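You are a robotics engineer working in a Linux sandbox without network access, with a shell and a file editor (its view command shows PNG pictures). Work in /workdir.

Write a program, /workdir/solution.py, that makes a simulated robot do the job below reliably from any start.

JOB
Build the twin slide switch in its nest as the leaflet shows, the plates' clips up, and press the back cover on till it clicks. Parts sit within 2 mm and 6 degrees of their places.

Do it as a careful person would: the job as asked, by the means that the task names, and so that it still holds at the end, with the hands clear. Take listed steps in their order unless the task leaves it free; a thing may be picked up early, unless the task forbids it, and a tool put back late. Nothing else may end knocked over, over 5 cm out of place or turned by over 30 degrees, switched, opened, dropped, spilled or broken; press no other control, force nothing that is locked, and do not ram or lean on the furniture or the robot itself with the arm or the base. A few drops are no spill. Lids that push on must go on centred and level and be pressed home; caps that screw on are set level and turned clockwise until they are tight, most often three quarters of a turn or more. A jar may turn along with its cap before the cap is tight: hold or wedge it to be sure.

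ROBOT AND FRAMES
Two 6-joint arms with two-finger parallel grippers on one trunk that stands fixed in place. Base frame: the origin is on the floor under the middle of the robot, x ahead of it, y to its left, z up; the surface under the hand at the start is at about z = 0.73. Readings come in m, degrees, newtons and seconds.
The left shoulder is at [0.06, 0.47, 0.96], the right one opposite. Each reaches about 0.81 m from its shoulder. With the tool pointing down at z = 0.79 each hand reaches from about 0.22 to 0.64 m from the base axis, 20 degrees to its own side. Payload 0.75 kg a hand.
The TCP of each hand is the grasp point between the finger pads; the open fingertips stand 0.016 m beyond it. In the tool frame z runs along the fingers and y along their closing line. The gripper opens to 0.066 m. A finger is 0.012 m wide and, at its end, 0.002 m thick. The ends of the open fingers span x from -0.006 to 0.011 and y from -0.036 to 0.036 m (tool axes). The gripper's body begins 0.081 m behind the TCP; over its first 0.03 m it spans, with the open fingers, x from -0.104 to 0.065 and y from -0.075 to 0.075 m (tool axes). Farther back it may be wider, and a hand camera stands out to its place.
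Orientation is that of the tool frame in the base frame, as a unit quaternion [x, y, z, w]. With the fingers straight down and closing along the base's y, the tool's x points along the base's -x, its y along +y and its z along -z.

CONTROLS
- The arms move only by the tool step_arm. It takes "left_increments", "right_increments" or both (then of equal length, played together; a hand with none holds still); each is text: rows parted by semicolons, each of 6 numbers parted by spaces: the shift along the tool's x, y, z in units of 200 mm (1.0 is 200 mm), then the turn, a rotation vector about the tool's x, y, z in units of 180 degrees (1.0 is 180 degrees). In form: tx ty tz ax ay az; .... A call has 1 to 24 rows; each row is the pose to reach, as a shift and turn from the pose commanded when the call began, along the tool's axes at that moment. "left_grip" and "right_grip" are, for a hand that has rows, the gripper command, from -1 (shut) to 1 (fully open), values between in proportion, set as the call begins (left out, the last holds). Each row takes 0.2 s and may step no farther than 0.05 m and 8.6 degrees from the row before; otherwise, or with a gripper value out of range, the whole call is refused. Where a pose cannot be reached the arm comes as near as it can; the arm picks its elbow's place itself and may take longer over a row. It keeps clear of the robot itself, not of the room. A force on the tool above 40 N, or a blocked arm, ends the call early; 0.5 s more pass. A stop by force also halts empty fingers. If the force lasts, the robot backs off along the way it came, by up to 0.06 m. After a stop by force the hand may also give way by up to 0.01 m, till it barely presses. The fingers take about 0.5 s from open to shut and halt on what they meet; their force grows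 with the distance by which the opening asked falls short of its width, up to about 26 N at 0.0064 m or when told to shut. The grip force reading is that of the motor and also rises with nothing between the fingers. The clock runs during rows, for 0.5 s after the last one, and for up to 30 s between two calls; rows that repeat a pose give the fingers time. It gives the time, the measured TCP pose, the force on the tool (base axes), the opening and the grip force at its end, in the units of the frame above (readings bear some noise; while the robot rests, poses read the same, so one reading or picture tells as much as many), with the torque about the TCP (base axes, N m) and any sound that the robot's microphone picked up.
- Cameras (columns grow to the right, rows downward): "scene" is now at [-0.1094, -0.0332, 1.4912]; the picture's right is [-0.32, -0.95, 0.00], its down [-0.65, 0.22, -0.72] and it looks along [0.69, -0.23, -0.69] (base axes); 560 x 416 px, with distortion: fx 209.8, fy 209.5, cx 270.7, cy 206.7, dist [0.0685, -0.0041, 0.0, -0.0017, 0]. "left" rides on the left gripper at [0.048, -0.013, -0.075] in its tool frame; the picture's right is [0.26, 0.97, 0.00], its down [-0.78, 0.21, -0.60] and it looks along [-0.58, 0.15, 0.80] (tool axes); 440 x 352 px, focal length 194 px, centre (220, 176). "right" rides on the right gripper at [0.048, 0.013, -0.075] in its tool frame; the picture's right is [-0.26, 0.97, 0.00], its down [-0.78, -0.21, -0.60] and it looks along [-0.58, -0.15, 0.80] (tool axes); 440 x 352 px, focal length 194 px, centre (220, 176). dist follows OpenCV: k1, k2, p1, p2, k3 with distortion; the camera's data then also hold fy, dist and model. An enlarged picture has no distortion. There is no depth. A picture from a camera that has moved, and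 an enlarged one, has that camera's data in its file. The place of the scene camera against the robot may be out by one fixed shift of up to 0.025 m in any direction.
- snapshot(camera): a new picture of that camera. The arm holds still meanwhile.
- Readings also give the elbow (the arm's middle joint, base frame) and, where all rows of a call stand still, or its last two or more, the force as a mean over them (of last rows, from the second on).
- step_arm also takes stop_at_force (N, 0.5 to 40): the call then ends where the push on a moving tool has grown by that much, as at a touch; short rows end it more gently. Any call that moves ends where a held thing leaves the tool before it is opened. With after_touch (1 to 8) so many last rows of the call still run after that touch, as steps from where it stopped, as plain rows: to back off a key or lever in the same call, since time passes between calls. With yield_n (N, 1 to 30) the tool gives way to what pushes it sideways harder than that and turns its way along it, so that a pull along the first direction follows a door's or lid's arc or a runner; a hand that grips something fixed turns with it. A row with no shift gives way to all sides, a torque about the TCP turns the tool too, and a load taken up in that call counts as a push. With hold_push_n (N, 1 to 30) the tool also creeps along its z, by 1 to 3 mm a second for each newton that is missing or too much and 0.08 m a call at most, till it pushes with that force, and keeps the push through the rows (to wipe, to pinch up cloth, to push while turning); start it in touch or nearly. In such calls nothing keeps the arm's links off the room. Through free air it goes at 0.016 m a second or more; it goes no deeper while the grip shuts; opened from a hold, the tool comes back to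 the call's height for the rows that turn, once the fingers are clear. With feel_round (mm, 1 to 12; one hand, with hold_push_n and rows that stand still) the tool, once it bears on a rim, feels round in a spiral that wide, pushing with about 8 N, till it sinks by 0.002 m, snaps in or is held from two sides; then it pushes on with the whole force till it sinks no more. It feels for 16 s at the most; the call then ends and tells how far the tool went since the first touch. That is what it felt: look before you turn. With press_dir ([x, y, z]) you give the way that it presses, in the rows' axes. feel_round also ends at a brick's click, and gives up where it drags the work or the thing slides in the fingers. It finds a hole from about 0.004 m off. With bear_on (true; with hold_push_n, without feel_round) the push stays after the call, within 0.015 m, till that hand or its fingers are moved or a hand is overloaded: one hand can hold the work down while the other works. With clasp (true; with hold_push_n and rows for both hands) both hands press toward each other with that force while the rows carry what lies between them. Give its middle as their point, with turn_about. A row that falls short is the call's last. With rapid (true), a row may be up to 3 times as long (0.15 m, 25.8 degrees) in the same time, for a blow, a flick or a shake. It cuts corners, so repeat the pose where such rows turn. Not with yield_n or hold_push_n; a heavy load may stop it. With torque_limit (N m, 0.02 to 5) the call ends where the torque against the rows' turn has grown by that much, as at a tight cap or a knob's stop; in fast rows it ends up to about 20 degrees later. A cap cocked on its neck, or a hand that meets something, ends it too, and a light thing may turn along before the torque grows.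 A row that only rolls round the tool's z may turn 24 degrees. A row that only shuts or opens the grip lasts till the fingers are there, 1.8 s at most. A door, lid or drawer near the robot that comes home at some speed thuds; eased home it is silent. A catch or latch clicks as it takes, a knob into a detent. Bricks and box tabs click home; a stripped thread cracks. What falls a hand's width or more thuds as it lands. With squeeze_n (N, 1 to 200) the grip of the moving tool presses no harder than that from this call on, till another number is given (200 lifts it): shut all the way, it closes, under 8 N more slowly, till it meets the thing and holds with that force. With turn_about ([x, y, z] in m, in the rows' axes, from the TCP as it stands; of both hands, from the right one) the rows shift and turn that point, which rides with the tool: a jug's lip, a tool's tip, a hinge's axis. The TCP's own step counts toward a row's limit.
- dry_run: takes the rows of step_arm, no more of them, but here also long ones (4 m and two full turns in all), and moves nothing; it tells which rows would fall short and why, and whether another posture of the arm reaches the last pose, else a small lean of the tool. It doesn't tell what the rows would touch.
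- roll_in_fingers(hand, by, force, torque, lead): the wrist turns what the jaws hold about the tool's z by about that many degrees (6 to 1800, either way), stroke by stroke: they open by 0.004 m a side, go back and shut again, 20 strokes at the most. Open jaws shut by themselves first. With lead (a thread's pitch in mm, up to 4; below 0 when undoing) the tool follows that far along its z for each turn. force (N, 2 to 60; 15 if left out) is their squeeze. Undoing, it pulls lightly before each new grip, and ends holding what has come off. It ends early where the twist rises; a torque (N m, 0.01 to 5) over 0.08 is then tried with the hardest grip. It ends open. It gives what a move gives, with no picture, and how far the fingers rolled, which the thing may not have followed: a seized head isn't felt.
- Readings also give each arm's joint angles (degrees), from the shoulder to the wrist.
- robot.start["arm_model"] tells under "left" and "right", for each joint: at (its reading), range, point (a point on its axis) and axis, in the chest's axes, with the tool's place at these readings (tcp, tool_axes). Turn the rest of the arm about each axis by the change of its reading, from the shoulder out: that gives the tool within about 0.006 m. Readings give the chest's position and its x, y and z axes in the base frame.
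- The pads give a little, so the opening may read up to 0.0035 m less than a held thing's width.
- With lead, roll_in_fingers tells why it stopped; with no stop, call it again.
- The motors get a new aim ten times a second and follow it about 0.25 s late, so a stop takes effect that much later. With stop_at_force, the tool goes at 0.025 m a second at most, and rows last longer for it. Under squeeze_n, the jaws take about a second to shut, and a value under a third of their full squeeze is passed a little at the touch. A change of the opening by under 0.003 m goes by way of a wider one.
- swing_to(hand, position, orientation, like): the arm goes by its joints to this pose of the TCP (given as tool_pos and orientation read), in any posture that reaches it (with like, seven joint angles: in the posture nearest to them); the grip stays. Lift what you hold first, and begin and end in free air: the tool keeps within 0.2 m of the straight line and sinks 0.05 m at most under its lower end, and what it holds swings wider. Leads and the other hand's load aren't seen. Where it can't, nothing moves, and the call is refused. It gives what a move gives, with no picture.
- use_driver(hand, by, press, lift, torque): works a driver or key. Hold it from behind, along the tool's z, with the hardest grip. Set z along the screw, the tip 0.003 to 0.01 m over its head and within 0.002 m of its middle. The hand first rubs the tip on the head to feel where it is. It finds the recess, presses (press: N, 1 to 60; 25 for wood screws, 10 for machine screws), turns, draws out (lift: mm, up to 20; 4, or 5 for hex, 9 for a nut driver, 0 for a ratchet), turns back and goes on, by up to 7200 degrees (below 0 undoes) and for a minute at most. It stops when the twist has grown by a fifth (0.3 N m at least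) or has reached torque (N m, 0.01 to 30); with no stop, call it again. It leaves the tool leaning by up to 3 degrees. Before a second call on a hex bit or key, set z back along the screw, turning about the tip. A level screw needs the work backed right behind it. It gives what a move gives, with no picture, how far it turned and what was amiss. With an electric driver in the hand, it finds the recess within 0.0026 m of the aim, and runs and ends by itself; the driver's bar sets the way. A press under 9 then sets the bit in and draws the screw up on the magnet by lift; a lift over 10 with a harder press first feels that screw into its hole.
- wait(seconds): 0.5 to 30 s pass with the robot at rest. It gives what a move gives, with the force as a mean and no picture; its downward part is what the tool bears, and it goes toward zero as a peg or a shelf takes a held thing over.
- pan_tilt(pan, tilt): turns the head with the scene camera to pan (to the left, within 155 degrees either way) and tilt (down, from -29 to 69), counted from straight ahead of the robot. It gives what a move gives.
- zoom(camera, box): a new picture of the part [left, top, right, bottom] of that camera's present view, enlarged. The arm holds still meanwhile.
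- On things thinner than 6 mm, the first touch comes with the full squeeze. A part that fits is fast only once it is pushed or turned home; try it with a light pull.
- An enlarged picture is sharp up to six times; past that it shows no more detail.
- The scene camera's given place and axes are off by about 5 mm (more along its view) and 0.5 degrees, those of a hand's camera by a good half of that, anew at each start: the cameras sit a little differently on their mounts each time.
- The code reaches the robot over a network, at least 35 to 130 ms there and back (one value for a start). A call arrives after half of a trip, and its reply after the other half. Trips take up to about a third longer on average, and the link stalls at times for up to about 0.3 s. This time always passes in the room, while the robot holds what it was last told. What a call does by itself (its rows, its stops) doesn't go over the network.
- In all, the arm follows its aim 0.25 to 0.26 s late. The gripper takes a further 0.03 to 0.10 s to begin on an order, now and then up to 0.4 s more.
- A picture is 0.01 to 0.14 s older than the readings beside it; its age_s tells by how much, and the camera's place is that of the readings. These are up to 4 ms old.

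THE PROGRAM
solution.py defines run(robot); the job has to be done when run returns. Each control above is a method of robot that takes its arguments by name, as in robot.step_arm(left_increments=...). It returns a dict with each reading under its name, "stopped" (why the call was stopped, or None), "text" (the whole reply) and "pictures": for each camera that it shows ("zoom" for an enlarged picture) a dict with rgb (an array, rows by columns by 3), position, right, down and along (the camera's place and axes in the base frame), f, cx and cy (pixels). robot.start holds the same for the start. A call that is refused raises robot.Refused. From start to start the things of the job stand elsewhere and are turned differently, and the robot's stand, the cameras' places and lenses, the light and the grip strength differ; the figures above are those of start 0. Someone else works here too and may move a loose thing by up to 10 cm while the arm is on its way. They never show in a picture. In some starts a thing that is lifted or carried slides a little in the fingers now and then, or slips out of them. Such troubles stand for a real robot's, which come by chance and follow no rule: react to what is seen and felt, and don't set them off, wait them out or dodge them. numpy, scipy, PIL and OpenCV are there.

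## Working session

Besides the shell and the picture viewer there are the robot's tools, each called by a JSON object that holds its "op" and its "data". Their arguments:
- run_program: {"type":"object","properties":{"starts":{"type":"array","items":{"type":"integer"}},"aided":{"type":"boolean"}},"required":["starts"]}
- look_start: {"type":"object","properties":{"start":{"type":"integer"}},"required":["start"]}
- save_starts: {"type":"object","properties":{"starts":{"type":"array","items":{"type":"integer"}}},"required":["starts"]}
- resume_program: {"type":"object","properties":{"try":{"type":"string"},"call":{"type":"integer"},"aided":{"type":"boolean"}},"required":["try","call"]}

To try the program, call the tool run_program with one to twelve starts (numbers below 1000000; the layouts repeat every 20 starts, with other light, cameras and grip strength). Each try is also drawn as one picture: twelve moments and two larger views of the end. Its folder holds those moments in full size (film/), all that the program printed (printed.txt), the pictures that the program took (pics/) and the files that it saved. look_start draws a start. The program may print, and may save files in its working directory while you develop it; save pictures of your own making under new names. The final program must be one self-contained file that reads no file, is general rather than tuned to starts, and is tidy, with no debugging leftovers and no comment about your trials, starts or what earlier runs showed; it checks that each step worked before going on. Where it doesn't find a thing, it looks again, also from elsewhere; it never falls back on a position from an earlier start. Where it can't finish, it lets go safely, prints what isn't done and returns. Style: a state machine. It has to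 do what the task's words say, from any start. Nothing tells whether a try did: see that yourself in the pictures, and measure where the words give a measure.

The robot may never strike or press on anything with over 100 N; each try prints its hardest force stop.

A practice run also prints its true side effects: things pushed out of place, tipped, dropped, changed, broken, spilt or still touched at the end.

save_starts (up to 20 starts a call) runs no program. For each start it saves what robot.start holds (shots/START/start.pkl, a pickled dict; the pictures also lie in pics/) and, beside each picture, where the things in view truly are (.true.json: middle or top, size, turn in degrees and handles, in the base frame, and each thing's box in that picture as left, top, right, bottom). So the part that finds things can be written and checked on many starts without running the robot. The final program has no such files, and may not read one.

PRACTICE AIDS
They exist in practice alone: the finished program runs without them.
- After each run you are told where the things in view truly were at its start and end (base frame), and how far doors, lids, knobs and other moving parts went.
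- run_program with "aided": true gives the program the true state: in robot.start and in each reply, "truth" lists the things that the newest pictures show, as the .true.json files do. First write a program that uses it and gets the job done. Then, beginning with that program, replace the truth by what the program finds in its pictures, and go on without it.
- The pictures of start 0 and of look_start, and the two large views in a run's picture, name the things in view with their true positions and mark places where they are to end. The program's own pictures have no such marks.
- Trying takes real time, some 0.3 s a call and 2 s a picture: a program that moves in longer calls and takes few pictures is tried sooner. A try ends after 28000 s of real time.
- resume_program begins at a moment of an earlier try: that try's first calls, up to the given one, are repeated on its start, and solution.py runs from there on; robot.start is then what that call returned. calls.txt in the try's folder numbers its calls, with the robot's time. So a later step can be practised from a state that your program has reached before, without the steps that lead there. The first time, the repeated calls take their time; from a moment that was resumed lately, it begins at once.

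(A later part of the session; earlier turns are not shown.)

```bash
cd /workdir; cat src/p1_base.py src/p2_shapes.py
```

```text
"""Builds the twin slide switch in its nest: frame, sliders, plates, terminal blocks, cover.

The scene camera maps the bench. The hand cameras measure every part, its place in the fingers
and its seat by fitting edge models. A state machine (class Job) picks, seats and checks the parts.
"""
from collections import namedtuple
from itertools import product

import cv2
import numpy as np
from scipy.spatial.transform import Rotation

MM = 1e-3
DEG = np.pi / 180
BENCH = 0.73
X, Y, Z = np.eye(3)


# ---------------------------------------------------------------- poses (4 x 4 matrices)

def shift(x, y=None, z=None):
    T = np.eye(4)
    T[:3, 3] = x if y is None else (x, y, z)
    return T


def turn(vector, about=(0, 0, 0)):
    """The rotation by a rotation vector about a point."""
    T = np.eye(4)
    T[:3, :3] = cv2.Rodrigues(np.asarray(vector, float))[0]
    T[:3, 3] = about - T[:3, :3] @ about
    return T


def inverse(T):
    U = np.eye(4)
    U[:3, :3] = T[:3, :3].T
    U[:3, 3] = -T[:3, 3] @ T[:3, :3]
    return U


def apply(T, points):
    return np.asarray(points, float) @ T[:3, :3].T + T[:3, 3]


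def rotvec(T):
    return Rotation.from_matrix(T[:3, :3]).as_rotvec()


def norm(v):
    return np.linalg.norm(v, axis=-1)


def angle(A, B):
    return np.arccos(np.clip((np.sum(A[:3, :3] * B[:3, :3]) - 1) / 2, -1, 1))


def difference(A, B):
    """The shift and the rotation vector that lead from B to A."""
    return np.r_[A[:3, 3] - B[:3, 3], rotvec(A @ inverse(B))]


def blend(A, B, share):
    """The pose that lies the given share of the way from A to B."""
    T = A @ turn(share * rotvec(inverse(A) @ B))
    T[:3, 3] += share * (B[:3, 3] - A[:3, 3])
    return T


def ramp(value, middle, width):
    return np.clip((value - middle) / width + 0.5, 0, 1)


HALF_TURN = turn(np.pi * Z)


# ---------------------------------------------------------------- shapes of the things

class Shape:
    """A union of boxes (x0, x1, y0, y1, z0, z1, edge radius; mm) with points along its edges."""

    def __init__(self, boxes, spacing=1.5):
        boxes = np.array(boxes, float) * MM
        self.low, self.high = boxes[:, 0:6:2], boxes[:, 1:6:2]
        self.centre = (self.low.min(0) + self.high.max(0)) / 2
        self.radius = norm(self.high.max(0) - self.centre)
        self.corners = np.array([list(product(*zip(a, b))) for a, b in zip(self.low, self.high)])
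        rows = []
        for low, high, radius in zip(self.low, self.high, boxes[:, 6]):
            for k, i, j in product(range(3), (-1, 1), (-1, 1)):
                along, u, v = np.roll(np.eye(3), -k, 0) * [[1], [i], [j]]
                count = int((high - low)[k] / (spacing * MM))
                for t in (np.arange(count) + 0.5) / max(count, 1) if count > 1 else ():
                    point = (low + high) / 2 + (high - low) / 2 * (u + v + along * (2 * t - 1))
                    rows.append(np.r_[point, along, u, v, radius])
        rows = np.array(rows)
        point, u, v = rows[:, 0:3], rows[:, 6:9], rows[:, 9:12]
        across, beside_u, beside_v = (self.distance(point + 0.06 * MM * d) < 0 for d in (u + v, u - v, v - u))
        convex = ~(across | beside_u | beside_v)
        keep = convex | (across.astype(int) + beside_u + beside_v == 2)
        outward = np.where((across & beside_u)[:, None], -u, u) + np.where((across & beside_v)[:, None], -v, v)
        self.point, self.along, self.u, self.v = point[keep], rows[keep, 3:6], u[keep], v[keep]
        self.outward, self.convex, self.rounding = outward[keep], convex[keep], (rows[:, 12] * convex)[keep]

    def distance(self, points):
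        """How far points lie outside the shape; negative inside."""
        gap = np.maximum(self.low - points[:, None], points[:, None] - self.high)
        return (norm(np.maximum(gap, 0)) + np.minimum(gap.max(2), 0)).min(1)

    def hides(self, points, eye, grow=0.0):
        """Which of the points the shape hides from an eye."""
        ray = (eye - points + 1e-12)[:, None]
        a, b = (self.low - grow - points[:, None]) / ray, (self.high + grow - points[:, None]) / ray
        enter, leave = np.minimum(a, b).max(2), np.maximum(a, b).min(2)
        return ((leave > np.maximum(enter, 0)) & (enter < 1)).any(1)

    def edges(self, eye, every=1):
        """Points of the edges that an eye sees, their directions and how well they tend to show."""
        k = np.arange(0, len(self.point), every)
        k = k[~self.hides(self.point[k] + 0.05 * MM * self.outward[k], eye)]
        u, v, rounding = self.u[k], self.v[k], self.rounding[k]
        a, b = (np.sum((eye - self.point[k]) * side, 1) for side in (u, v))
        outline = (a * b < 0) & self.convex[k]
        normal = np.where(outline[:, None], u * np.abs(b)[:, None] + v * np.abs(a)[:, None], u + v)
        points = self.point[k] + rounding[:, None] * (normal / norm(normal)[:, None] - u - v)
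        return points, self.along[k], np.where(outline, 1.0, np.where(rounding > 0, 0.15, 0.5))


class Fingers(Shape):
    """The two wedge fingers in the tool frame, at a given opening."""
    TIP = np.array([3.1, 0, 16]) * MM
    HALF_WIDTH = 4.9 * MM

    def __init__(self, gap, length=40 * MM):
        def section(side, back):
            x0, x1 = -1.8 * MM - 0.367 * back, 8 * MM + 0.198 * back
            y0, y1 = side * (gap / 2 + 0.10 * back), side * (gap / 2 + 1.5 * MM + 0.45 * back)
            return np.array([(x, y, self.TIP[2] - back) for x, y in ((x0, y0), (x1, y0), (x1, y1), (x0, y1))])

        self.centre, self.faces, rows = self.TIP, [], []
        self.corners = np.array([np.r_[section(side, 0), section(side, 70 * MM)] for side in (-1, 1)])
        for side in (-1, 1):
            tip, root = section(side, 0), section(side, length)
            normals = side * np.cross(root - tip, np.roll(tip, -1, 0) - tip)
            normals = np.r_[normals / norm(normals)[:, None], [Z]]
            self.faces.append((normals, np.sum(normals * tip[[0, 1, 2, 3, 0]], 1)))
            for k in range(4):
                for end, other, count in ((root[k], normals[k - 1], 24), (tip[(k + 1) % 4], Z, 2 if k % 2 else 8)):
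                    way = end - tip[k]
                    rows += [np.r_[tip[k] + way * (n + 0.5) / count, way / norm(way), normals[k], other]
                             for n in range(count)]
        self.point, self.along, self.u, self.v = np.split(np.array(rows), 4, axis=1)
        self.outward, self.rounding = self.u + self.v, np.full(len(rows), 1e-6)
        self.convex = self.rounding > 0

    def hides(self, points, eye, grow=0.0):
        hidden = np.zeros(len(points), bool)
        for normals, offsets in self.faces:
            slope = (eye - points) @ normals.T + 1e-12
            t = (offsets + grow - points @ normals.T) / slope
            hidden |= np.where(slope > 0, t, 1).min(1) > np.where(slope < 0, t, 0).max(1)
        return hidden


def slab(x, y, z0, z1, radius=0.0, at=(0, 0)):
    return [(at[0] - x, at[0] + x, at[1] - y, at[1] + y, z0, z1, radius)]


def holed(x, y, z0, z1, hole_x, hole_y, hole_at):
    """A slab with rectangular holes in a row along y."""
    limits = [-y] + [c + side * hole_y for c in hole_at for side in (-1, 1)] + [y]
    return ([(-x, -hole_x, -y, y, z0, z1, 0), (hole_x, x, -y, y, z0, z1, 0)]
            + [(-hole_x, hole_x, a, b, z0, z1, 0) for a, b in zip(limits[::2], limits[1::2])])


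def frame_boxes():
    boxes = holed(29.3, 31.7, 0, 3.65, 9, 5.35, (-18.05, 18.05))
    for side in (-1, 1):
        boxes += slab(1.4, 29.3, 3.65, 20.6, 0.8, (25.6 * side, 0))
        for y in (-28.1, -7.95, 7.95, 28.1):
            boxes += slab(5.95, 1.2, 3.65, 20.6, 0.8, (18.25 * side, y))
    return boxes


NEST = Shape(slab(50.05, 42.2, 0, 3.3) + holed(50.05, 42.2, 3.3, 15.8, 15.3, 26.15, (0,))
             + holed(50.05, 42.2, 15.8, 18.8, 30.3, 32.45, (0,)), 2.0)
RACK = Shape(slab(32, 54.3, 0, 6) + slab(16.9, 4.3, 6, 14, 0, (0, -24)) + slab(16.9, 4.3, 6, 14, 0, (0, 24)), 2.0)
HOLDER = Shape(holed(32.4, 55.8, 0, 16.85, 6, 6, (-24, 24)), 2.0)
FRAME = Shape(frame_boxes(), 2.0)
SLIDER = Shape(slab(4.9, 4.7, 0, 14, 0.6) + slab(21, 8.4, 14, 21.3, 0.5)
               + slab(1, 8.4, 21.3, 24.3, 0.8, (-20, 0)) + slab(1, 8.4, 21.3, 24.3, 0.8, (20, 0)))
PLATE = Shape(slab(18.6, 8.45, 0, 4.8, 0.8), 1.0)
TERMINAL = Shape(slab(23.4, 8.4, 0, 8.4, 0.2) + sum((slab(2.35, 0.65, 8.4, 18, 0.2, (x, 0)) for x in (-12, 0, 12)), []))
COVER = Shape(holed(29.3, 31.7, 22.5, 25, 16.6, 2.8, (-18.1, 18.1)) + holed(29.3, 31.7, 0, 22.5, 27.3, 29.6, (0,)), 2.0)
```

```bash
cd /workdir; cat src/p3_vision.py
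```

```text
# ---------------------------------------------------------------- seeing

Sighting = namedtuple('Sighting', 'pose quality seen')


class Picture:
    """An undistorted picture and the pose of its camera."""

    def __init__(self, data):
        self.rgb = np.asarray(data['rgb'])[..., :3].astype(np.float32)
        self.size = np.array(self.rgb.shape[1::-1])
        self.focal, self.middle = data['f'], np.array([data['cx'], data['cy']]) - 0.5
        self.pose = shift(data['position'])
        axes = np.array([data['right'], data['down'], data['along']]).T
        self.pose[:3, :3] = Rotation.from_matrix(axes).as_matrix()
        self.smooth = cv2.GaussianBlur(self.rgb, (0, 0), 0.8)
        self.maps = None

    @property
    def eye(self):
        return self.pose[:3, 3]

    def pixels(self, points):
        local = apply(inverse(self.pose), points)
        return self.middle + self.focal * local[..., :2] / np.maximum(local[..., 2:], 0.005)

    def scale(self, point):
        """The size of a pixel at a point."""
        return (point - self.eye) @ self.pose[:3, 2] / self.focal

    def rays(self, pixels):
        flat = (pixels - self.middle) / self.focal
        return np.concatenate([flat, np.ones_like(flat[..., :1])], -1) @ self.pose[:3, :3].T

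    def ground(self, pixels, height):
        rays = self.rays(pixels)
        return self.eye + rays * (height - self.eye[2]) / rays[..., 2:]

    def shows(self, pixels, border=3):
        return np.all((pixels > border) & (pixels < self.size - 1 - border), -1)

    def silhouette(self, things, grow=0):
        """A mask of the (shape, pose) pairs, grown by some pixels."""
        mask = np.zeros(self.rgb.shape[:2], np.uint8)
        for shape, pose in things:
            for corners in self.pixels(apply(pose, shape.corners)):
                hull = cv2.convexHull(np.round(corners * 8).astype(np.int32))
                cv2.fillConvexPoly(mask, hull, 1, shift=3)
        return cv2.dilate(mask, np.ones((2 * int(grow) + 1,) * 2, np.uint8)) > 0

    def colour(self, name):
        """How much each pixel has the named colour, judged against the green mat around it."""
        if self.maps is None:
            logs = np.log(self.smooth + 8)
            tone = np.dstack([logs.mean(2), logs[..., 0] - logs[..., 1], logs[..., 2] - logs[..., 1]])
            greenish = (tone[..., 1] < -0.07) & (tone[..., 1] > -0.36) & (tone[..., 2] < -0.03)
            usual = np.median(tone[greenish], 0) if greenish.mean() > 0.02 else np.array([4.8, -0.17, -0.16])
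            weight = (norm((tone - usual) * [0.12, 1, 1]) < 0.08).astype(np.float32)[..., None]
            sums = cv2.resize(np.dstack([tone * weight, weight]), None, fx=1 / 8, fy=1 / 8, interpolation=cv2.INTER_AREA)
            sums = cv2.resize(cv2.GaussianBlur(sums, (0, 0), 5), tuple(self.size))
            light, a, b = np.moveaxis(tone - (sums[..., :3] + 0.02 * usual) / (sums[..., 3:] + 0.02), 2, 0)
            strength, hue = np.hypot(a - 0.16, b - 0.14), np.arctan2(b - 0.14, a - 0.16) / DEG
            greyness = 0.78 * a + 0.62 * b
            grey = ramp(greyness, 0.09, 0.08) * ramp(-strength, -0.22, 0.1)
            warm = ramp(strength, 0.2, 0.12) * ramp(hue, -85, 20) * ramp(-hue, -30, 20)
            maps = {'green': ramp(-greyness, 0.13, 0.1),
                    'red': warm * ramp(hue, -19, 10),
                    'brown': warm * ramp(-hue, 17, 10),
                    'dark': np.maximum(grey * ramp(-light, 0, 0.4), ramp(-light, 1.1, 0.4)),
                    'pale': grey * ramp(light, -0.6, 0.4),
                    'mat': ramp(-np.hypot(a, b), -0.11, 0.08) * ramp(light, -1.1, 0.3)}
            self.maps = {key: value.astype(np.float32) for key, value in maps.items()}
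        return self.maps[name]


def zoom(robot, camera, pose, points):
    """An enlarged picture of the points, by a camera that has about this pose."""
    view = robot.start['pictures'][camera]
    size = np.array(np.shape(view['rgb'])[1::-1])
    local = apply(inverse(pose), np.reshape(points, (-1, 3)))
    flat = local[:, :2] / np.maximum(local[:, 2:], 0.02)
    pixels = np.clip(view['f'] * flat + (view['cx'], view['cy']), 0, size)
    half = np.clip(np.max(np.ptp(pixels, axis=0) / size), 1 / 6, 1) * size / 2
    middle = np.clip((pixels.min(0) + pixels.max(0)) / 2, half, size - half)
    box = np.round(np.r_[middle - half, middle + half]).astype(int).tolist()
    return Picture(robot.zoom(camera=camera, box=box)['pictures']['zoom'])


def cube(centre, half):
    return centre + half * np.array(list(product((-1, 1), repeat=3)))


def sample(image, pixels):
    pixels = pixels.astype(np.float32)
    return cv2.remap(image, pixels[..., 0], pixels[..., 1], cv2.INTER_LINEAR, borderMode=cv2.BORDER_REPLICATE)


def edges_in_view(picture, shape, pose, others, every=1):
    """The shape's edge points that the picture shows, and their share of those that it could show."""
    points, along, weight = shape.edges(apply(inverse(pose), picture.eye), every)
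    world = apply(pose, points)
    keep = picture.shows(picture.pixels(world))
    for other, other_pose in others:
        back = inverse(other_pose)
        grow = 0.6 * MM if isinstance(other, Fingers) else 0.3 * MM
        keep &= ~other.hides(apply(back, world), apply(back, picture.eye), grow)
    return points[keep], along[keep], weight[keep], weight[keep].sum() / max(weight.sum(), 1e-9)


def edge_normals(picture, pose, points, along):
    pixels = picture.pixels(apply(pose, points))
    tangent = picture.pixels(apply(pose, points + 0.1 * MM * along)) - pixels
    return pixels, tangent[:, ::-1] * [-1, 1] / (norm(tangent)[:, None] + 1e-12)


def nearest_edges(picture, pixels, normals, reach):
    """For each pixel, the distance along its normal to a picture edge and that edge's contrast."""
    steps = np.arange(-np.ceil(reach) - 1, np.ceil(reach) + 1.5, 0.5)
    lines = pixels[:, None] + normals[:, None] * steps[:, None]
    tangent = (normals[:, ::-1] * [1, -1])[:, None]
    profile = sum(sample(picture.smooth, lines + side * tangent) for side in (-2, 0, 2)) / 3
    slope = norm(profile[:, 2:] - profile[:, :-2]) / np.sqrt(profile[:, 1:-1].mean(2) / 100 + 0.1)
    peaks = (slope[:, 1:-1] >= slope[:, 2:]) & (slope[:, 1:-1] > slope[:, :-2])
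    best = np.argmax(np.sqrt(slope[:, 1:-1]) * peaks * np.exp(-(steps[2:-2] / reach) ** 2), 1)
    row = np.arange(len(pixels))
    a, b, c = (slope[row, best + k] for k in range(3))
    return steps[best + 2] + np.clip(0.25 * (a - c) / np.minimum(a - 2 * b + c, -1e-6), -1, 1), b * peaks[row, best]


def fit(picture, shape, pose, spread, others=(), reach=2.5, prior=None, axes=np.eye(3)):
    """Draws a pose onto the picture's edges within reach (mm). The spread says how far the pose
    may lie from the prior: along the axes in mm, then about them in degrees."""
    prior = pose if prior is None else prior
    stiffness = 1 / (np.array(spread) * np.repeat([MM, DEG], 3)) ** 2
    scale = picture.scale(apply(pose, shape.centre))
    wide, tight = max(reach * MM / scale, 2.5), max(0.5 * MM / scale, 1.5)
    for span in np.geomspace(max(wide, tight), tight, 5):
        points, along, weight, seen = edges_in_view(picture, shape, pose, others)
        if len(points) < 12:
            return Sighting(pose, 0.0, 0.0)
        pixels, normals = edge_normals(picture, pose, points, along)
        miss, contrast = nearest_edges(picture, pixels, normals, span)
        centre, world = apply(pose, shape.centre), apply(pose, points)
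        push = np.c_[normals * picture.focal, -np.sum(normals * (pixels - picture.middle), 1)]
        push = push @ picture.pose[:3, :3].T / (picture.scale(world) * picture.focal)[:, None]
        rates = np.c_[push @ axes, np.cross(world - centre, push) @ axes]
        astray = np.r_[(centre - apply(prior, shape.centre)) @ axes, rotvec(pose @ inverse(prior)) @ axes]
        trust = weight * np.minimum(contrast / 12, 1) / (1 + (0.35 * MM / scale) ** 2)
        step = np.zeros(6)
        for width in (0.7, 0.4, 0.3):
            w = trust / (1 + ((miss - rates @ step) / (width * span)) ** 2) ** 2
            step = np.linalg.solve(rates.T @ (rates * w[:, None]) + np.diag(stiffness),
                                   rates.T @ (w * miss) - stiffness * astray)
        pose = shift(axes @ step[:3]) @ turn(axes @ step[3:], centre) @ pose
    found = ramp(contrast, 4, 4) * np.exp(-((miss - rates @ step) / (0.7 * tight)) ** 2)
    return Sighting(pose, np.sum(weight * found) / weight.sum(), seen)


def colour_match(picture, shape, pose, colour, others):
    """How much more of the colour lies inside the shape's outline than just outside it, on its worst sides."""
    centre = apply(pose, shape.centre)
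    band = max(2.5 * MM / picture.scale(centre), 2)
    inside = picture.silhouette([(shape, pose)])
    depth, distance = (cv2.distanceTransform(mask.astype(np.uint8), cv2.DIST_L2, 3) for mask in (inside, ~inside))
    v, u = np.nonzero((depth + distance > 1) & (depth + distance <= 1 + band))
    keep = np.ones(len(u), bool)
    for other, other_pose in others if len(u) else ():
        if norm(apply(other_pose, other.centre) - centre) < 0.15:
            back = inverse(other_pose)
            near = picture.eye + picture.rays(np.c_[u, v]) * picture.scale(centre) * picture.focal
            keep &= ~other.hides(apply(back, near), apply(back, picture.eye), 0.6 * MM)
    u, v = u[keep], v[keep]
    column, row = picture.pixels(centre)
    sector = (np.arctan2(v - row, u - column) // (np.pi / 4)) % 8
    amount, within = picture.colour(colour)[v, u], inside[v, u]
    contrasts = np.sort([amount[(sector == k) & within].mean() - amount[(sector == k) & ~within].mean()
                         for k in range(8) if min(np.sum((sector == k) & within), np.sum((sector == k) & ~within)) > 5])
    return (contrasts.mean() + contrasts[:2].mean()) / 2 if len(contrasts) > 2 else 0.0


def match_templates(picture, shape, colour, poses, radius, others):
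    """Slides each pose across the picture by up to the radius; gives (score, pose) for its best place."""
    centre = apply(poses[0], shape.centre)
    cell = max(0.9 * MM, picture.scale(centre))
    shrink, span = picture.scale(centre) / cell, int(radius / cell) + 1
    half = span + int(1.6 * shape.radius / cell) + 12
    origin = picture.pixels(centre) * shrink - half
    grid = (np.dstack(np.mgrid[:2 * half + 1, :2 * half + 1][::-1]) + origin) / shrink
    blocked = picture.silhouette([thing for thing in others if isinstance(thing[0], Fingers)], 2 / shrink)
    free = picture.shows(grid, 1) & (sample(blocked.astype(np.float32), grid) < 0.5)
    patch = sample(cv2.GaussianBlur(picture.rgb, (0, 0), 0.7 / shrink), grid)
    dx, dy = (cv2.Sobel(np.sqrt(patch + 10), cv2.CV_32F, *order) / 8 for order in ((1, 0), (0, 1)))
    size = np.sqrt(np.sum(dx * dx + dy * dy, 2)) + 1e-6
    maps = []
    for heading in np.arange(12) * np.pi / 12:
        agree = (norm(dx * np.cos(heading) + dy * np.sin(heading)) / size) ** 8 * np.minimum(size / 0.4, 1)
        agree = cv2.dilate(np.where(free, agree, 0.3).astype(np.float32), np.ones((3, 3), np.uint8))
        maps.append(cv2.GaussianBlur(agree, (0, 0), 0.9))
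    maps.append(np.where(free, sample(picture.colour(colour), grid), 0.35).astype(np.float32))
    windows = np.lib.stride_tricks.sliding_window_view(np.array(maps), (2 * span + 1,) * 2, (1, 2))
    probes = np.mgrid[-1:1:19j, -1:1:19j].reshape(2, -1).T * (shape.radius + 3 * MM) / picture.scale(centre)
    results = []
    for pose in poses:
        middle, back = apply(pose, shape.centre), inverse(pose)
        eye = apply(back, picture.eye)
        points, along, weight = shape.edges(eye, 1 + len(shape.point) // 170)
        pixels, normals = edge_normals(picture, pose, points, along)
        layer = np.round(np.arctan2(normals[:, 1], normals[:, 0]) / np.pi * 12).astype(int) % 12
        spots = picture.pixels(middle) + probes
        far = apply(back, picture.eye + 3 * picture.rays(spots))
        inside = shape.hides(far, eye)
        ring = shape.hides(far, eye, 3.5 * MM) & ~inside
        pixels = np.r_[pixels, spots[inside], spots[ring]]
        layer = np.r_[layer, np.full(inside.sum() + ring.sum(), 12)]
        weight = np.r_[weight / weight.sum(), inside[inside] * 0.6 / inside.sum(), ring[ring] * -0.6 / ring.sum()]
        u, v = np.clip(np.round(pixels * shrink - origin).astype(int) - span, 0, 2 * (half - span)).T
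        score = np.tensordot(weight.astype(np.float32), windows[layer, v, u], 1)
        best = np.array(np.unravel_index(score.argmax(), score.shape))[::-1] - span
        moved = picture.ground(picture.pixels(middle) + best / shrink, middle[2])
        results.append((score.max(), shift(moved - middle) @ pose))
    return results


def search(picture, shape, colour, poses, radius, spread, others=(), tries=5):
    """The best sighting of a shape that lies within the radius of one of the poses."""
    results = sorted(match_templates(picture, shape, colour, poses, radius, others), key=lambda r: -r[0])
    best, tried = Sighting(poses[0], 0.0, 0.0), []
    for score, pose in results:
        if len(tried) == tries or score < 0.7 * results[0][0]:
            break
        if any(angle(pose, old) < 12 * DEG and norm(pose[:3, 3] - old[:3, 3]) < 5 * MM for old in tried):
            continue
        tried.append(pose)
        rough = fit(picture, shape, pose, spread, others, 3.5)
        found = fit(picture, shape, rough.pose, spread, others, 1.5, pose)
        quality = 0.6 * found.quality + 0.4 * colour_match(picture, shape, found.pose, colour, others)
        if quality * min(1, 0.3 + found.seen) > best.quality:
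            best = Sighting(found.pose, quality * min(1, 0.3 + found.seen), found.seen)
    return best
```

```bash
cd /workdir; cat src/p4_arm.py
```

```text
# ---------------------------------------------------------------- the arms

class Trouble(Exception):
    """A step didn't work."""


class Arm:
    """One arm with its soft joints and its hand camera.

    The motors' readings differ from the tool's true pose by an offset and a twist, which are
    taken anew from every sight of a known thing. All public poses are true poses.
    """
    LIMITS = np.array([[-168, -98, 2, -168, 15, -168], [168, 68.5, 170, 168, 120, 168]]) * DEG
    REACH = 0.597
    OPEN = 66 * MM
    RUN_UP = 21 * MM

    def __init__(self, robot, side):
        self.robot, self.side = robot, side
        model = robot.start['arm_model'][side]
        shoulder, elbow, wrist = np.array(model['point'])[[1, 3, 5]]
        self.shoulder = shoulder + robot.start['chest position']
        self.upper, self.lower, self.hand = norm(np.array([elbow - shoulder, wrist - elbow, model['tcp'] - wrist]))
        ahead = (wrist - shoulder) * [1, 1, 0]
        self.bend = np.arctan2((elbow - shoulder) @ ahead / norm(ahead), (elbow - shoulder)[2]) - model['at'][1] * DEG
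        self.signs = np.array([-1, 1, 1, -1, 1, -1]) if side == 'left' else np.ones(6)
        self.offset, self.twist = np.zeros(3), np.eye(3)
        self.extra_lag = np.zeros((2, 6))
        self.command = self.aim = self.travel = None
        self.anchored = False
        self.note(robot.start)
        self.mount = inverse(self.read) @ Picture(robot.start['pictures'][side]).pose
        self.camera = self.mount

    # kinematics

    def forward(self, q):
        """The read pose of the tool at these joint angles, and its Jacobian."""
        links = (shift(self.shoulder), np.eye(4), shift(self.upper * turn(self.bend * Y)[:3, 2]),
                 shift(self.lower * Z), np.eye(4), np.eye(4))
        pose, axes, pivots = np.eye(4), [], []
        for link, axis, value in zip(links, (Z, Y, Y, Z, Y, Z), q):
            pose = pose @ link @ turn(value * axis)
            axes.append(pose[:3, :3] @ axis)
            pivots.append(pose[:3, 3])
        pose = pose @ shift(self.hand * Z)
        return pose, np.c_[np.cross(axes, pose[:3, 3] - pivots), axes].T

    def joints(self, poses):
        """The joint angles for any number of true poses, and the wrist's distance from the shoulder."""
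        axes = self.twist.T @ poses[..., :3, :3]
        wrist = poses[..., :3, 3] - self.offset - self.hand * axes[..., 2] - self.shoulder
        reach = norm(wrist)
        cosine = (np.minimum(reach, self.REACH + 5 * MM) ** 2 - self.upper ** 2 - self.lower ** 2)
        elbow = np.arccos(np.clip(cosine / (2 * self.upper * self.lower), -1, 1))
        yaw = np.arctan2(wrist[..., 1], wrist[..., 0])
        raised = np.arccos(wrist[..., 2] / reach) - np.arctan2(self.lower * np.sin(elbow),
                                                               self.upper + self.lower * np.cos(elbow))
        ahead = np.stack([np.cos(yaw), np.sin(yaw), 0 * yaw], -1)
        sin, cos = np.sin(raised + elbow)[..., None], np.cos(raised + elbow)[..., None]
        M = np.stack([ahead * cos - Z * sin, np.cross(Z, ahead), ahead * sin + Z * cos], -2) @ axes
        return np.stack([yaw, raised - self.bend, elbow + self.bend, np.arctan2(M[..., 1, 2], M[..., 0, 2]),
                         np.arccos(np.clip(M[..., 2, 2], -1, 1)), np.arctan2(M[..., 2, 1], -M[..., 2, 0])], -1), reach

    def strain(self, poses):
        """How awkward poses are for this arm; infinite where it can't take them."""
        q, reach = self.joints(poses)
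        within = np.all((q > self.LIMITS[0]) & (q < self.LIMITS[1]), -1) & (reach < self.REACH) & (reach > 0.27)
        eye = (poses @ self.mount[:, 3])[..., :3] - poses[..., :3, 3]
        awkward = np.stack([(reach - 0.56) / 0.03, (q[..., 1] / DEG - 62) / 6, (np.abs(q[..., 5]) / DEG - 150) / 20,
                            np.arccos(np.clip(-poses[..., 2, 2], -1, 1)) / (35 * DEG), (0.85 - eye[..., 2] / norm(eye)) / 0.3])
        return np.where(within, np.sum(np.maximum(awkward, 0) ** 2, 0), np.inf)

    def true(self, read):
        pose = shift(read[:3, 3] + self.offset)
        pose[:3, :3] = self.twist @ read[:3, :3]
        return pose

    @property
    def pose(self):
        return self.true(self.read)

    def anchor(self, seen, known):
        """Corrects the readings by a thing that was seen in one pose and is known to have another."""
        pose = known @ inverse(seen) @ self.pose
        self.offset, self.twist = pose[:3, 3] - self.read[:3, 3], pose[:3, :3] @ self.read[:3, :3].T
        self.anchored = True
        dbg('  anchor', self.side, 'moved', difference(known, seen) / ([MM] * 3 + [DEG] * 3), 'offset', self.offset / MM, Rotation.from_matrix(self.twist).as_rotvec() / DEG)  #DBG

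    # readings and pictures

    def note(self, reply):
        self.reply = reply
        self.gap = reply[f'{self.side}_finger_gap']
        self.read = shift(reply[f'{self.side}_tool_pos'])
        self.read[:3, :3] = Rotation.from_quat(reply[f'{self.side}_orientation']).as_matrix()
        q = np.delete(reply[f'{self.side}_joint angles'], 2) * DEG * self.signs
        pose, jacobian = self.forward(q)
        self.q = q + least_change(jacobian, difference(self.read, pose), 0.03 * MM, 0.04 * DEG, np.full(6, 0.04 * DEG))

    def look(self, points):
        self.note(self.robot.wait(seconds=0.5))
        picture = zoom(self.robot, self.side, self.pose @ self.mount, points)
        picture.pose = self.pose @ self.camera
        return picture

    def fingers(self):
        return Fingers(self.gap), self.pose

    def calibrate(self):
        """Finds out where the camera sits on its mount, from a picture of the fingers."""
        fingers = Fingers(self.gap)
        picture = self.look(apply(self.pose, fingers.point[fingers.point[:, 2] > -12 * MM] * [1.3, 1.15, 1.5]))
        starts = [self.pose @ shift(3 * MM * step) for step in np.r_[[0 * X], np.eye(3), -np.eye(3)]]
        spread = (4, 4, 4, 0.15, 0.15, 0.15)
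        rough = [fit(picture, fingers, pose, spread, reach=4, prior=self.pose).pose for pose in starts]
        found = max((fit(picture, fingers, pose, spread, reach=1, prior=self.pose) for pose in rough), key=lambda s: s.quality)
        if found.quality > 0.4:
            self.camera = inverse(found.pose) @ picture.pose
        return found.quality > 0.4

    # moves

    def lag(self, q, way):
        """How far the command must lie beyond the joints to move them each way (-1, 1) or to hold them (0)."""
        lever = self.forward(q)[1][2]
        upper, lower = np.sin(q[1] + self.bend), np.sin(q[1] + q[2])
        sag = np.array([0, -0.68 - 1.14 * upper, 0.31 - 0.76 * lower, 1.75 * lever[3], 1.55 * lever[4], 0])
        friction = np.array([0.15, 0.75 + 0.6 * upper, 0.35, 0.15, 0.25, 0.13])
        return (sag + way * friction) * DEG + ((1 - way) * self.extra_lag[0] + (1 + way) * self.extra_lag[1]) / 2

    def swing(self, q):
        pose = self.forward(q)[0]
        self.note(self.robot.swing_to(hand=self.side, position=pose[:3, 3].tolist(),
                                      orientation=Rotation.from_matrix(pose[:3, :3]).as_quat().tolist(),
                                      like=np.insert(q * self.signs / DEG, 2, 0).tolist()))
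        self.command = pose

    def relax(self):
        """Commands the joints to stay where they are, so that they neither creep nor press."""
        self.swing(self.q + self.lag(self.q, 0))

    def play(self, commands, **options):
        """Sends commanded poses as rows of step_arm."""
        rows = []
        for before, after in zip([self.command] + commands, commands):
            count = 1 + int(max(norm(after[:3, 3] - before[:3, 3]) / 0.045, angle(after, before) / (8.3 * DEG)))
            rows += [blend(before, after, (k + 1) / count) for k in range(count)]
        for first in range(0, len(rows), 24):
            steps = [inverse(self.command) @ row for row in rows[first:first + 24]]
            text = '; '.join(' '.join(f'{v:.7f}' for v in np.r_[T[:3, 3] / 0.2, rotvec(T) / np.pi]) for T in steps)
            self.note(self.robot.step_arm(**{f'{self.side}_increments': text}, **options))
            self.command = self.command @ steps[-1]
            if self.reply['stopped']:
                reason = self.reply['stopped']
                self.relax()
                raise Trouble(f'the {self.side} arm was stopped: {reason}')

    def glide(self, path, **options):
        """Follows true poses with the joints' friction taken up, and comes to rest at the last."""
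        joints = self.joints(np.array(path))[0]
        ways = np.clip(np.diff(np.r_[[self.q], joints], axis=0) / (0.03 * DEG), -1, 1)
        stops = [(self.q, ways[0]), *zip(joints, ways), *[(joints[-1], ways[-1])] * 2, (joints[-1], 0)]
        self.play([self.forward(q + self.lag(q, way))[0] for q, way in stops], **options)

    def line(self, target, step=8 * MM, **options):
        start = self.pose
        count = 1 + int(max(norm(target[:3, 3] - start[:3, 3]) / step, angle(target, start) / (4 * DEG)))
        self.glide([blend(start, target, (k + 1) / count) for k in range(count)], **options)

    def rise(self, height, **options):
        self.line(shift(height * Z) @ self.pose, **options)

    def lower_to(self, target, learn=0.0):
        """Comes straight down onto a nearby pose, as exactly as the arm can.

        A joint only keeps a steady lag behind its command while it turns, so all six are kept turning,
        the quick wrist joints as little as that allows. In free air, a share of the miss can be learnt.
        """
        self.aim = self.joints(target)[0]
        rates = self.forward(self.aim)[1]
        travels = np.array([(yaw, 0, elbow, 0, 0, 0) for yaw in (-0.4, -0.25, 0.25, 0.4) for elbow in np.arange(-4, -1.1, 0.2)]) * DEG
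        travels[:, [1, 3, 4]] = np.linalg.solve(rates[:3, [1, 3, 4]], (-self.RUN_UP * Z - travels @ rates[:3].T).T).T
        wrist = np.abs(travels[:, 3:5]) / DEG
        travel = self.travel = travels[np.argmin(norm(wrist) + 4 * np.maximum(0.7 - wrist, 0).sum(1) - 0.1 * travels[:, 2] / DEG)]
        roll = rates[5] @ travel / -rates[5, 5]
        travel[5] = np.copysign(max(abs(roll), 0.6 * DEG), roll)
        way = np.sign(travel)
        self.swing(self.aim - travel + self.lag(self.aim, -way))
        self.swing(self.aim + self.lag(self.aim, way))
        if learn:
            dbg('  swing end', difference(self.pose, target) / ([MM] * 3 + [DEG] * 3))  #DBG
            self.note(self.robot.wait(seconds=0.5))
            self.extra_lag += learn * np.array([way < 0, way > 0]) * np.clip(self.aim - self.q, -DEG, DEG)
        dbg('  lower_to miss', difference(self.pose, target) / ([MM] * 3 + [DEG] * 3), 'q', np.round(self.q / DEG), 'travel', travel / DEG)  #DBG

    def sink(self, depth):
        """Carries the last descent on; tells how far above its aim the tool stays."""
        self.aim = self.aim + self.travel * depth / self.RUN_UP
        self.swing(self.aim + self.lag(self.aim, np.sign(self.travel)))
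        dbg('  sink miss', difference(self.read, self.forward(self.aim)[0]) / ([MM] * 3 + [DEG] * 3))  #DBG
        return self.read[2, 3] - self.forward(self.aim)[0][2, 3]

    def jaws(self, gap):
        """Opens or shuts the fingers where the tool stands."""
        self.play([self.command], **self.grip(gap))

    def grip(self, gap):
        return {f'{self.side}_grip': float(np.clip(2 * gap / self.OPEN - 1, -1, 1))}


def least_change(jacobian, miss, shift_slack, turn_slack, freedom):
    """The joint change that makes up a miss of the tool, by weighted least squares."""
    rates = jacobian * freedom
    return freedom * (rates.T @ np.linalg.solve(rates @ rates.T + np.diag(np.repeat([shift_slack, turn_slack], 3) ** 2), miss))
```

```bash
cd /workdir; cat src/p5_plan.py
```

```text
# ---------------------------------------------------------------- kinds of things and their grasps

# Where to grip, in a part's frame (mm): the closing line, the width there, the point that the fingers
# aim at, how low and how far past that point their tips may go, the range of leans (degrees, counted
# toward the camera's side), and a cost.
Hold = namedtuple('Hold', 'closing width aim floor depth leans cost')


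class Kind:
    """A kind of thing: its looks, the ways it can lie (tilts in degrees) and a table of grasps."""

    def __init__(self, name, shape, colour, tilts=((0, 0),), holds=()):
        self.name, self.shape, self.colour = name, shape, colour
        self.rests = [self.grounded(turn(np.r_[tilt, 0] * DEG) @ shift(-shape.centre), 0) for tilt in tilts]
        grasps = []
        for hold in holds:
            for lean, flip in product(np.arange(hold.leans[0], hold.leans[1] + 1, 5) * DEG, (1, -1)):
                along = np.cross(flip * hold.closing, Z) * np.sin(lean) - Z * np.cos(lean)
                room = (hold.aim[2] - hold.floor) * MM - Fingers.HALF_WIDTH * abs(np.sin(lean))
                depth = min(room / max(np.cos(lean), 0.01), hold.depth * MM) if abs(lean) < 60 * DEG else hold.depth * MM
                pose = shift(np.array(hold.aim) * MM + depth * along)
                pose[:3, :3] = np.array([np.cross(flip * hold.closing, along), flip * hold.closing, along]).T
                grasps.append((pose @ shift(-Fingers.TIP), hold.width * MM, hold.cost))
        if grasps:
            self.grasps, self.widths, self.costs = map(np.array, zip(*grasps))

    def grounded(self, pose, height):
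        """The pose, raised or lowered till the lowest corner has this height."""
        return shift((height - apply(pose, self.shape.corners)[..., 2].min()) * Z) @ pose

    def lying(self, spot, rests=None, step=15):
        """Poses at a spot, for each way of lying and each heading."""
        return [shift(spot) @ turn(heading * DEG * Z) @ rest for rest in (self.rests if rests is None else rests)
                for heading in range(0, 180 if rest[2, 2] > 0.99 else 360, step)]

    def levelled(self, pose):
        """The pose, turned into the nearest way of lying if there is one within a few degrees."""
        ups = [(rest @ flip)[2, :3] for rest in self.rests for flip in (np.eye(4), HALF_TURN)]
        up = pose[:3, :3] @ max(ups, key=lambda u: u @ pose[2, :3])
        return turn(np.cross(up, Z), apply(pose, self.shape.centre)) @ pose if up[2] > np.cos(9 * DEG) else pose


class Thing:
    def __init__(self, kind, pose):
        self.kind, self.pose = kind, pose

    @property
    def centre(self):
        return apply(self.pose, self.kind.shape.centre)

    @property
    def body(self):
        return self.kind.shape, self.pose


SLIDER_TILTS = ((0, 0), (0, 40), (90, 0), (180, 0))
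SLIDER_HOLDS = (Hold(Y, 16.8, (0, 0, 22), 15.5, 6, (-80, 80), 0), Hold(X, 42, (0, 0, 19), 13, 3, (-140, 140), 1))
THE_NEST = Kind('nest', NEST, 'pale')
THE_RACK = Kind('rack', RACK, 'brown')
THE_HOLDER = Kind('holder', HOLDER, 'brown')
THE_FRAME = Kind('frame', FRAME, 'dark', holds=[Hold(X, 54, (0, 0, 14), 7, 7, (-45, 45), 0)])
RED_SLIDER = Kind('red slider', SLIDER, 'red', SLIDER_TILTS, SLIDER_HOLDS)
GREEN_SLIDER = Kind('green slider', SLIDER, 'green', SLIDER_TILTS, SLIDER_HOLDS)
A_PLATE = Kind('switch plate', PLATE, 'pale', ((0, 0), (39, 0)),
               (Hold(Y, 16.9, (0, 0, 4.5), 0.3, 4.2, (-35, 35), 0), Hold(X, 37.2, (0, 0, 2.4), 0.3, 2.1, (-55, 55), 1)))
A_TERMINAL = Kind('terminal block', TERMINAL, 'brown', ((0, 0), (90, 0)),
                  (Hold(Y, 16.8, (0, 0, 5), 1, 4, (-45, 45), 0), Hold(X, 46.8, (0, 0, 4.2), 1, 3, (-100, 100), 1)))
THE_COVER = Kind('back cover', COVER, 'pale', holds=[Hold(X, 58.6, (0, 0, 17), 11, 6, (5, 45), 0)])

# The leaflet's steps: each part's seat over the nest's foot, and the heights at which it enters and
# is let go (mm). The nest's y points away from the robot, and a plate's x toward its clip.
Step = namedtuple('Step', 'kind across height entry release')
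STEPS = (Step(THE_FRAME, 0, 15.8, 18.8, 15.8),
         Step(RED_SLIDER, 18, 5.45, 22.4, 11), Step(GREEN_SLIDER, -18, 5.45, 22.4, 11),
         Step(A_PLATE, 18, 26.8, 36.4, 26.8), Step(A_PLATE, -18, 26.8, 36.4, 26.8),
         Step(A_TERMINAL, 18, 31.6, 36.4, 31.6), Step(A_TERMINAL, -18, 31.6, 36.4, 31.6),
         Step(THE_COVER, 0, 19.5, 36.4, 24))


def clip_first(picture, pose):
    """A plate's pose, turned so that its x points toward the end with the clip."""
    patch = np.dstack([*np.meshgrid(np.linspace(3, 15, 20), np.linspace(-5, 5, 12)), np.full((12, 20), 4.8)]) * MM
    return max((pose, pose @ HALF_TURN), key=lambda T: sample(picture.smooth, picture.pixels(apply(T, patch))).std((0, 1)).sum())


# ---------------------------------------------------------------- the map of the bench

class Bench:
    """What the scene camera has found on the bench, and how high things stand everywhere."""
    CORNER, CELLS = np.array([0.12, -0.66]), (720, 1320)
    GRID = CORNER + np.dstack(np.mgrid[:CELLS[0]:2, :CELLS[1]:2]) * MM

    def __init__(self, robot):
        self.robot = robot
        self.fixtures, self.seated, self.loose = [], [], []
        self.camera, self.overview, self.close_ups = None, None, {}
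        self.clutter = np.zeros(self.CELLS, np.float32)
        self.mat = np.ones(self.GRID.shape[:2], bool)

    @property
    def things(self):
        return self.fixtures + self.seated + self.loose

    def bodies(self, without=None):
        return [thing.body for thing in self.things if thing is not without]

    def close_up(self, spot):
        """The enlarged picture of the patch of bench that the spot lies in."""
        patch = min(product((0.33, 0.55), (-0.36, -0.12, 0.12, 0.36)), key=lambda middle: norm(middle - spot[:2]))
        if patch not in self.close_ups:
            self.close_ups[patch] = zoom(self.robot, 'scene', self.camera, cube(np.r_[patch, BENCH], 30 * MM))
        return self.close_ups[patch]

    def from_above(self, image, height):
        return sample(image, self.overview.pixels(np.dstack([self.GRID, np.full(self.GRID.shape[:2], BENCH + height)])))

    def blobs(self, kind):
        """Spots where the overview shows the kind's colour, the likeliest first."""
        overview = self.overview
        known = [thing.body for thing in self.things if thing not in self.fixtures or thing.kind.colour == kind.colour]
        colour = self.from_above(overview.colour(kind.colour) * ~overview.silhouette(known, 1), kind.shape.centre[2] + 4 * MM)
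        ground = self.from_above(np.maximum(overview.colour('mat'), overview.silhouette(self.bodies(), 1)), 0)
        size = kind.shape.radius / (5 * MM)
        score = cv2.GaussianBlur(colour, (0, 0), size) - cv2.GaussianBlur(colour, (0, 0), size * 2)
        score *= ramp(cv2.GaussianBlur(ground, (0, 0), size * 3), 0.3, 0.3)
        score *= np.all(np.abs(self.GRID - (0.45, 0)) < (0.26, 0.54), 2)
        peaks = (score == cv2.dilate(score, np.ones((int(size) * 4 + 1,) * 2, np.uint8))) & (score > 0.04)
        return self.GRID[peaks][np.argsort(-score[peaks])]

    def find(self, kind):
        """Looks closely at the likeliest spots for one more thing of a kind."""
        best, least = None, 0.45
        for x, y in self.blobs(kind)[:8]:
            spot = np.array([x, y, self.ground(x, y)])
            picture = self.close_up(spot)
            found = search(picture, kind.shape, kind.colour, kind.lying(spot), 12 * MM + kind.shape.radius / 4,
                           (20, 20, 12, 2, 2, 10), self.bodies())
            thing = Thing(kind, kind.levelled(clip_first(picture, found.pose) if kind is A_PLATE else found.pose))
            height = kind.grounded(thing.pose, spot[2])[2, 3] - thing.pose[2, 3] + thing.centre[2]
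            thing.pose = shift(picture.ground(picture.pixels(thing.centre), height) - thing.centre) @ thing.pose
            if found.quality > least and all(norm(thing.centre - other.centre) > 12 * MM for other in self.loose):
                best, least = thing, found.quality
            if least > 0.7:
                break
        return [best] if best else []

    def survey(self, kinds, pan):
        """Maps the fixtures, one loose thing for each of the kinds, and whatever else is in the way."""
        self.robot.pan_tilt(pan=pan, tilt=50)
        self.camera = Picture(self.robot.snapshot(camera='scene')['pictures']['scene']).pose
        overview = zoom(self.robot, 'scene', self.camera, [(x, y, BENCH) for x in (0.35, 0.7) for y in (-0.5, 0.5)])
        self.overview, self.close_ups, self.loose = overview, {}, []
        if not self.fixtures:
            self.fixtures = self.find(THE_NEST)
        for kind in (THE_RACK, THE_HOLDER):
            if self.fixtures and kind not in [thing.kind for thing in self.fixtures]:
                self.fixtures += self.find(kind)
        for thing in self.fixtures:
            thing.pose = max((thing.pose, thing.pose @ HALF_TURN), key=lambda T: T[0, 1])
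        for kind in sorted(kinds, key=lambda kind: -kind.shape.radius):
            self.loose += self.find(kind)
        free = cv2.medianBlur(np.maximum(overview.colour('mat'), overview.silhouette(self.bodies(), 3)), 5)
        self.mat = self.from_above(free, 0) > 0.4
        solid, clutter = np.maximum.accumulate(self.mat), np.zeros(self.mat.shape, np.float32)
        for height in np.array([2, 8, 16, 26, 40, 60, 90, 130, 200]) * MM:
            solid = solid & (self.from_above(free, height) < 0.4)
            clutter[solid] = height
        self.clutter = cv2.resize(clutter, self.CELLS[::-1], interpolation=cv2.INTER_NEAREST)

    @property
    def nest(self):
        return self.fixtures[0]

    def support(self, point):
        """The fixture under a point, if any."""
        for thing in self.fixtures:
            if np.all(np.abs(apply(inverse(thing.pose), point))[:2] < thing.kind.shape.high.max(0)[:2]):
                return thing

    def ground(self, x, y):
        """The height of the bench or of a fixture's top at a spot."""
        thing = self.support((x, y, BENCH))
        if thing is None:
            return BENCH
        shape, local = thing.kind.shape, apply(inverse(thing.pose), (x, y, BENCH))
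        under = np.all((shape.low - 2 * MM < local)[:, :2] & (local < shape.high + 2 * MM)[:, :2], 1)
        return BENCH + shape.high[under, 2].max(initial=0)

    def relief(self, without=None):
        """The heights of the known things over the bench, on a grid of millimetres."""
        heights = np.zeros(self.CELLS, np.float32)
        boxes = [corners for shape, pose in self.bodies(without) for corners in apply(pose, shape.corners)]
        for corners in sorted(boxes, key=lambda c: c[:, 2].max()):
            cells = np.round((corners[:, :2] - self.CORNER)[:, ::-1] / MM * 8).astype(np.int32)
            cv2.fillConvexPoly(heights, cv2.convexHull(cells), float(corners[:, 2].max() - BENCH), shift=3)
        return heights

    def free_spots(self, without):
        """Bare spots on the mat within reach of both arms, of the left and of the right."""
        bare = self.mat & (self.relief(without)[::2, ::2] == 0)
        room = np.minimum(cv2.distanceTransform(bare.astype(np.uint8), cv2.DIST_L2, 5) * 2 * MM, 70 * MM)
        return [np.r_[self.GRID.reshape(-1, 2)[np.argmax(room - 0.2 * norm(self.GRID - wish))], BENCH]
                for wish in ((0.33, 0), (0.38, 0.2), (0.38, -0.2))]


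# ---------------------------------------------------------------- planning

def hand_points():
    """Points on the shut hand in the tool frame: x, y, z, the finger's side, and the room they need."""
    rows = [(x, side * y, 16 - back, side, 0.05 * back) for side in (-1, 1) for back in (0, 4, 8, 13, 20, 30, 45, 65)
            for x in (-1.8 - 0.367 * back, 3, 8 + 0.198 * back) for y in (0.1 * back, 1.5 + 0.45 * back)]
    rows += [(x, y, -81, 0, 6) for x in (-25, 25) for y in (-75, -50, 50, 75)]
    rows += [(x, y, -81, 0, 6) for x in (-104, -80, -55, 45, 65) for y in (-28, 0, 28)]
    rows += [(x, y, z, 0, 6) for z in (-125, -200) for x, y in ((-104, 0), (65, 0), (0, -75), (0, 75))]
    return np.array(rows) * [MM, MM, MM, 1, MM]


class Space:
    """The room that a hand has among the things on the bench."""
    HAND = hand_points()

    def __init__(self, bench, without=None):
        relief = bench.relief(without)
        self.close, self.near, self.far = (cv2.dilate(heights, cv2.getStructuringElement(cv2.MORPH_ELLIPSE, (size, size)))
                                           for heights, size in ((relief, 3), (relief, 9), (np.maximum(relief, bench.clutter), 21)))
        self.clutter = bench.clutter

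    def depths(self, points, poses, maps):
        """How deep the points of the tool lie under each map, at each pose (mm)."""
        world = points @ np.swapaxes(poses[:, :3, :3], 1, 2) + poses[:, None, :3, 3]
        u, v = np.clip(np.round((world[..., :2] - Bench.CORNER) / MM).astype(int), 0, np.array(Bench.CELLS) - 1).T
        return [(BENCH + heights[u, v].T - world[..., 2]) / MM for heights in maps]

    def cost(self, arm, poses, gaps):
        """What it costs the arm to come down onto each pose with the fingers that far apart."""
        cost = arm.strain(poses)
        able = np.isfinite(cost)
        points = self.HAND[:, :3] + np.broadcast_to(gaps, cost.shape)[able][:, None, None] / 2 * self.HAND[:, 3:4] * Y
        close, near, clutter = (np.maximum((depth + self.HAND[:, 4] / MM).max(1), 0)
                                for depth in self.depths(points, poses[able], (self.close, self.near, self.clutter)))
        cost[able] += np.where(close < 4, 3 * close, np.inf) + 0.15 * np.minimum(near, 8) + 0.2 * np.minimum(clutter, 40)
        return cost

    def path(self, arm, target):
        """A way to a pose through free air: by the joints, lifted and drawn in as far as is needed."""
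        start, goal = arm.q, arm.joints(target)[0]
        count = 3 + int(np.max(np.abs(goal - start) / DEG / (2.8, 3, 5, 6, 6, 6.5)))
        shares = np.interp(np.arange(1, count + 1), (0, 1, count - 1, count), (0, 0.5 / (count - 1), 1 - 0.5 / (count - 1), 1))
        direct = np.array([arm.true(arm.forward(start + share * (goal - start))[0]) for share in shares])
        inward = (arm.shoulder - direct[:, :3, 3]) * [1, 1, 0]
        hump = np.minimum(2 * np.sin(np.pi * shares), 1)[:, None]
        points = np.r_[self.HAND[:, :3] + arm.gap / 2 * self.HAND[:, 3:4] * Y, cube(15 * MM * Z, 25 * MM)]
        options = []
        for lift, pull in product((0, 20, 45, 80), (10, 50, 100)):
            path = direct.copy()
            path[:, :3, 3] += hump * (lift * Z + pull * inward / norm(inward)[:, None]) * MM
            crowding = np.maximum(self.depths(points, path, [self.far])[0].max(1) + 15, 0).sum()
            options.append((crowding + 30 * np.isinf(arm.strain(path)).sum() + 0.1 * (lift + pull), path))
        return list(min(options, key=lambda option: option[0])[1])


Pick = namedtuple('Pick', 'cost arm pose grasp width opening')


class Route:
    """The cheapest ways to get a part to its seat, if need be by laying it down and gripping it anew."""
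    REGRASP = 4.0

    def __init__(self, bench, arms, part, seats):
        self.arms, self.kind, self.seats = arms, part.kind, np.reshape(seats, (-1, 4, 4))
        self.space = Space(bench, part)
        kind = part.kind
        stable = [rest for rest in kind.rests if rest[2, 2] > 0.99 or abs(rest[2, 2]) < 0.01]
        self.stops = np.array([pose @ flip for spot in bench.free_spots(part) for pose in kind.lying(spot, stable[:1], 30)
                               for flip in (np.eye(4), HALF_TURN)] + kind.lying(bench.free_spots(part)[0], stable[1:], 30))
        at_stop = np.array([self.space.cost(arm, self.stops[:, None] @ kind.grasps, kind.widths + 10 * MM) for arm in arms])
        at_seat = np.array([self.seat_costs(arm, kind.grasps, kind.widths).min(0, initial=np.inf) for arm in arms])
        self.from_stop = np.where(self.stops[:, 2, 2] > 0.99, 100.0 if len(seats) else 0.0, np.inf)
        for _ in range(3):
            self.onward = np.minimum(at_seat, (at_stop + self.REGRASP + self.from_stop[:, None]).min(1))
            self.from_stop = np.minimum(self.from_stop, (at_stop + kind.costs + self.onward[:, None]).min((0, 2)))

    def seat_costs(self, arm, grasps, widths):
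        """Only a grip on the part's sides, or one on a frame or cover, leaves the fingers room at the seat."""
        fits = widths <= self.kind.widths.min() + MM
        return np.where(fits, 1.5 * self.space.cost(arm, self.seats[:, None] @ grasps, widths + 4 * MM), np.inf)

    def best_pick(self, pose, present=None, doubt=0):
        """The best grasp of the part where it lies, with a liking for the present arm and its pose."""
        kind, picks = self.kind, []
        for (arm, onward), slant, room in product(zip(self.arms, self.onward), (0, -7, 7), (12, 6)):
            poses = pose @ kind.grasps @ turn(slant * DEG * X, Fingers.TIP) @ shift(-0.06 * abs(slant) * MM * Z)
            openings = np.minimum(kind.widths + room * MM, Arm.OPEN)
            costs = (self.space.cost(arm, poses, openings) + kind.costs + onward + 0.9 * abs(slant) + 0.15 * (12 - room)
                     + np.where(np.abs((pose @ kind.grasps)[:, 2, 1]) < 0.26, 0, np.inf))
            if present is not None:
                turned = np.array([angle(T, present.pose) for T in poses])
                costs += np.minimum(turned / (20 * DEG), 1.5) if arm is present else 2
            k = costs.argmin()
            picks.append(Pick(costs[k] + doubt, arm, poses[k], kind.grasps[k], kind.widths[k], openings[k]))
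        return min(picks, key=lambda pick: pick.cost)

    def destination(self, arm, grasp, width, may_seat=True):
        """Where a part that is held like this should go: its pose there, and whether that is its seat."""
        at_seat = self.seat_costs(arm, grasp[None], width)[:, 0] + (0 if may_seat else np.inf)
        at_stop = self.space.cost(arm, self.stops @ grasp, width + 10 * MM) + self.REGRASP + self.from_stop
        costs = np.r_[at_seat, at_stop]
        if np.isinf(costs).all():
            raise Trouble(f'there is no place for the {self.kind.name} as it is held')
        return np.r_[self.seats, self.stops][costs.argmin()], costs.argmin() < len(at_seat)
```

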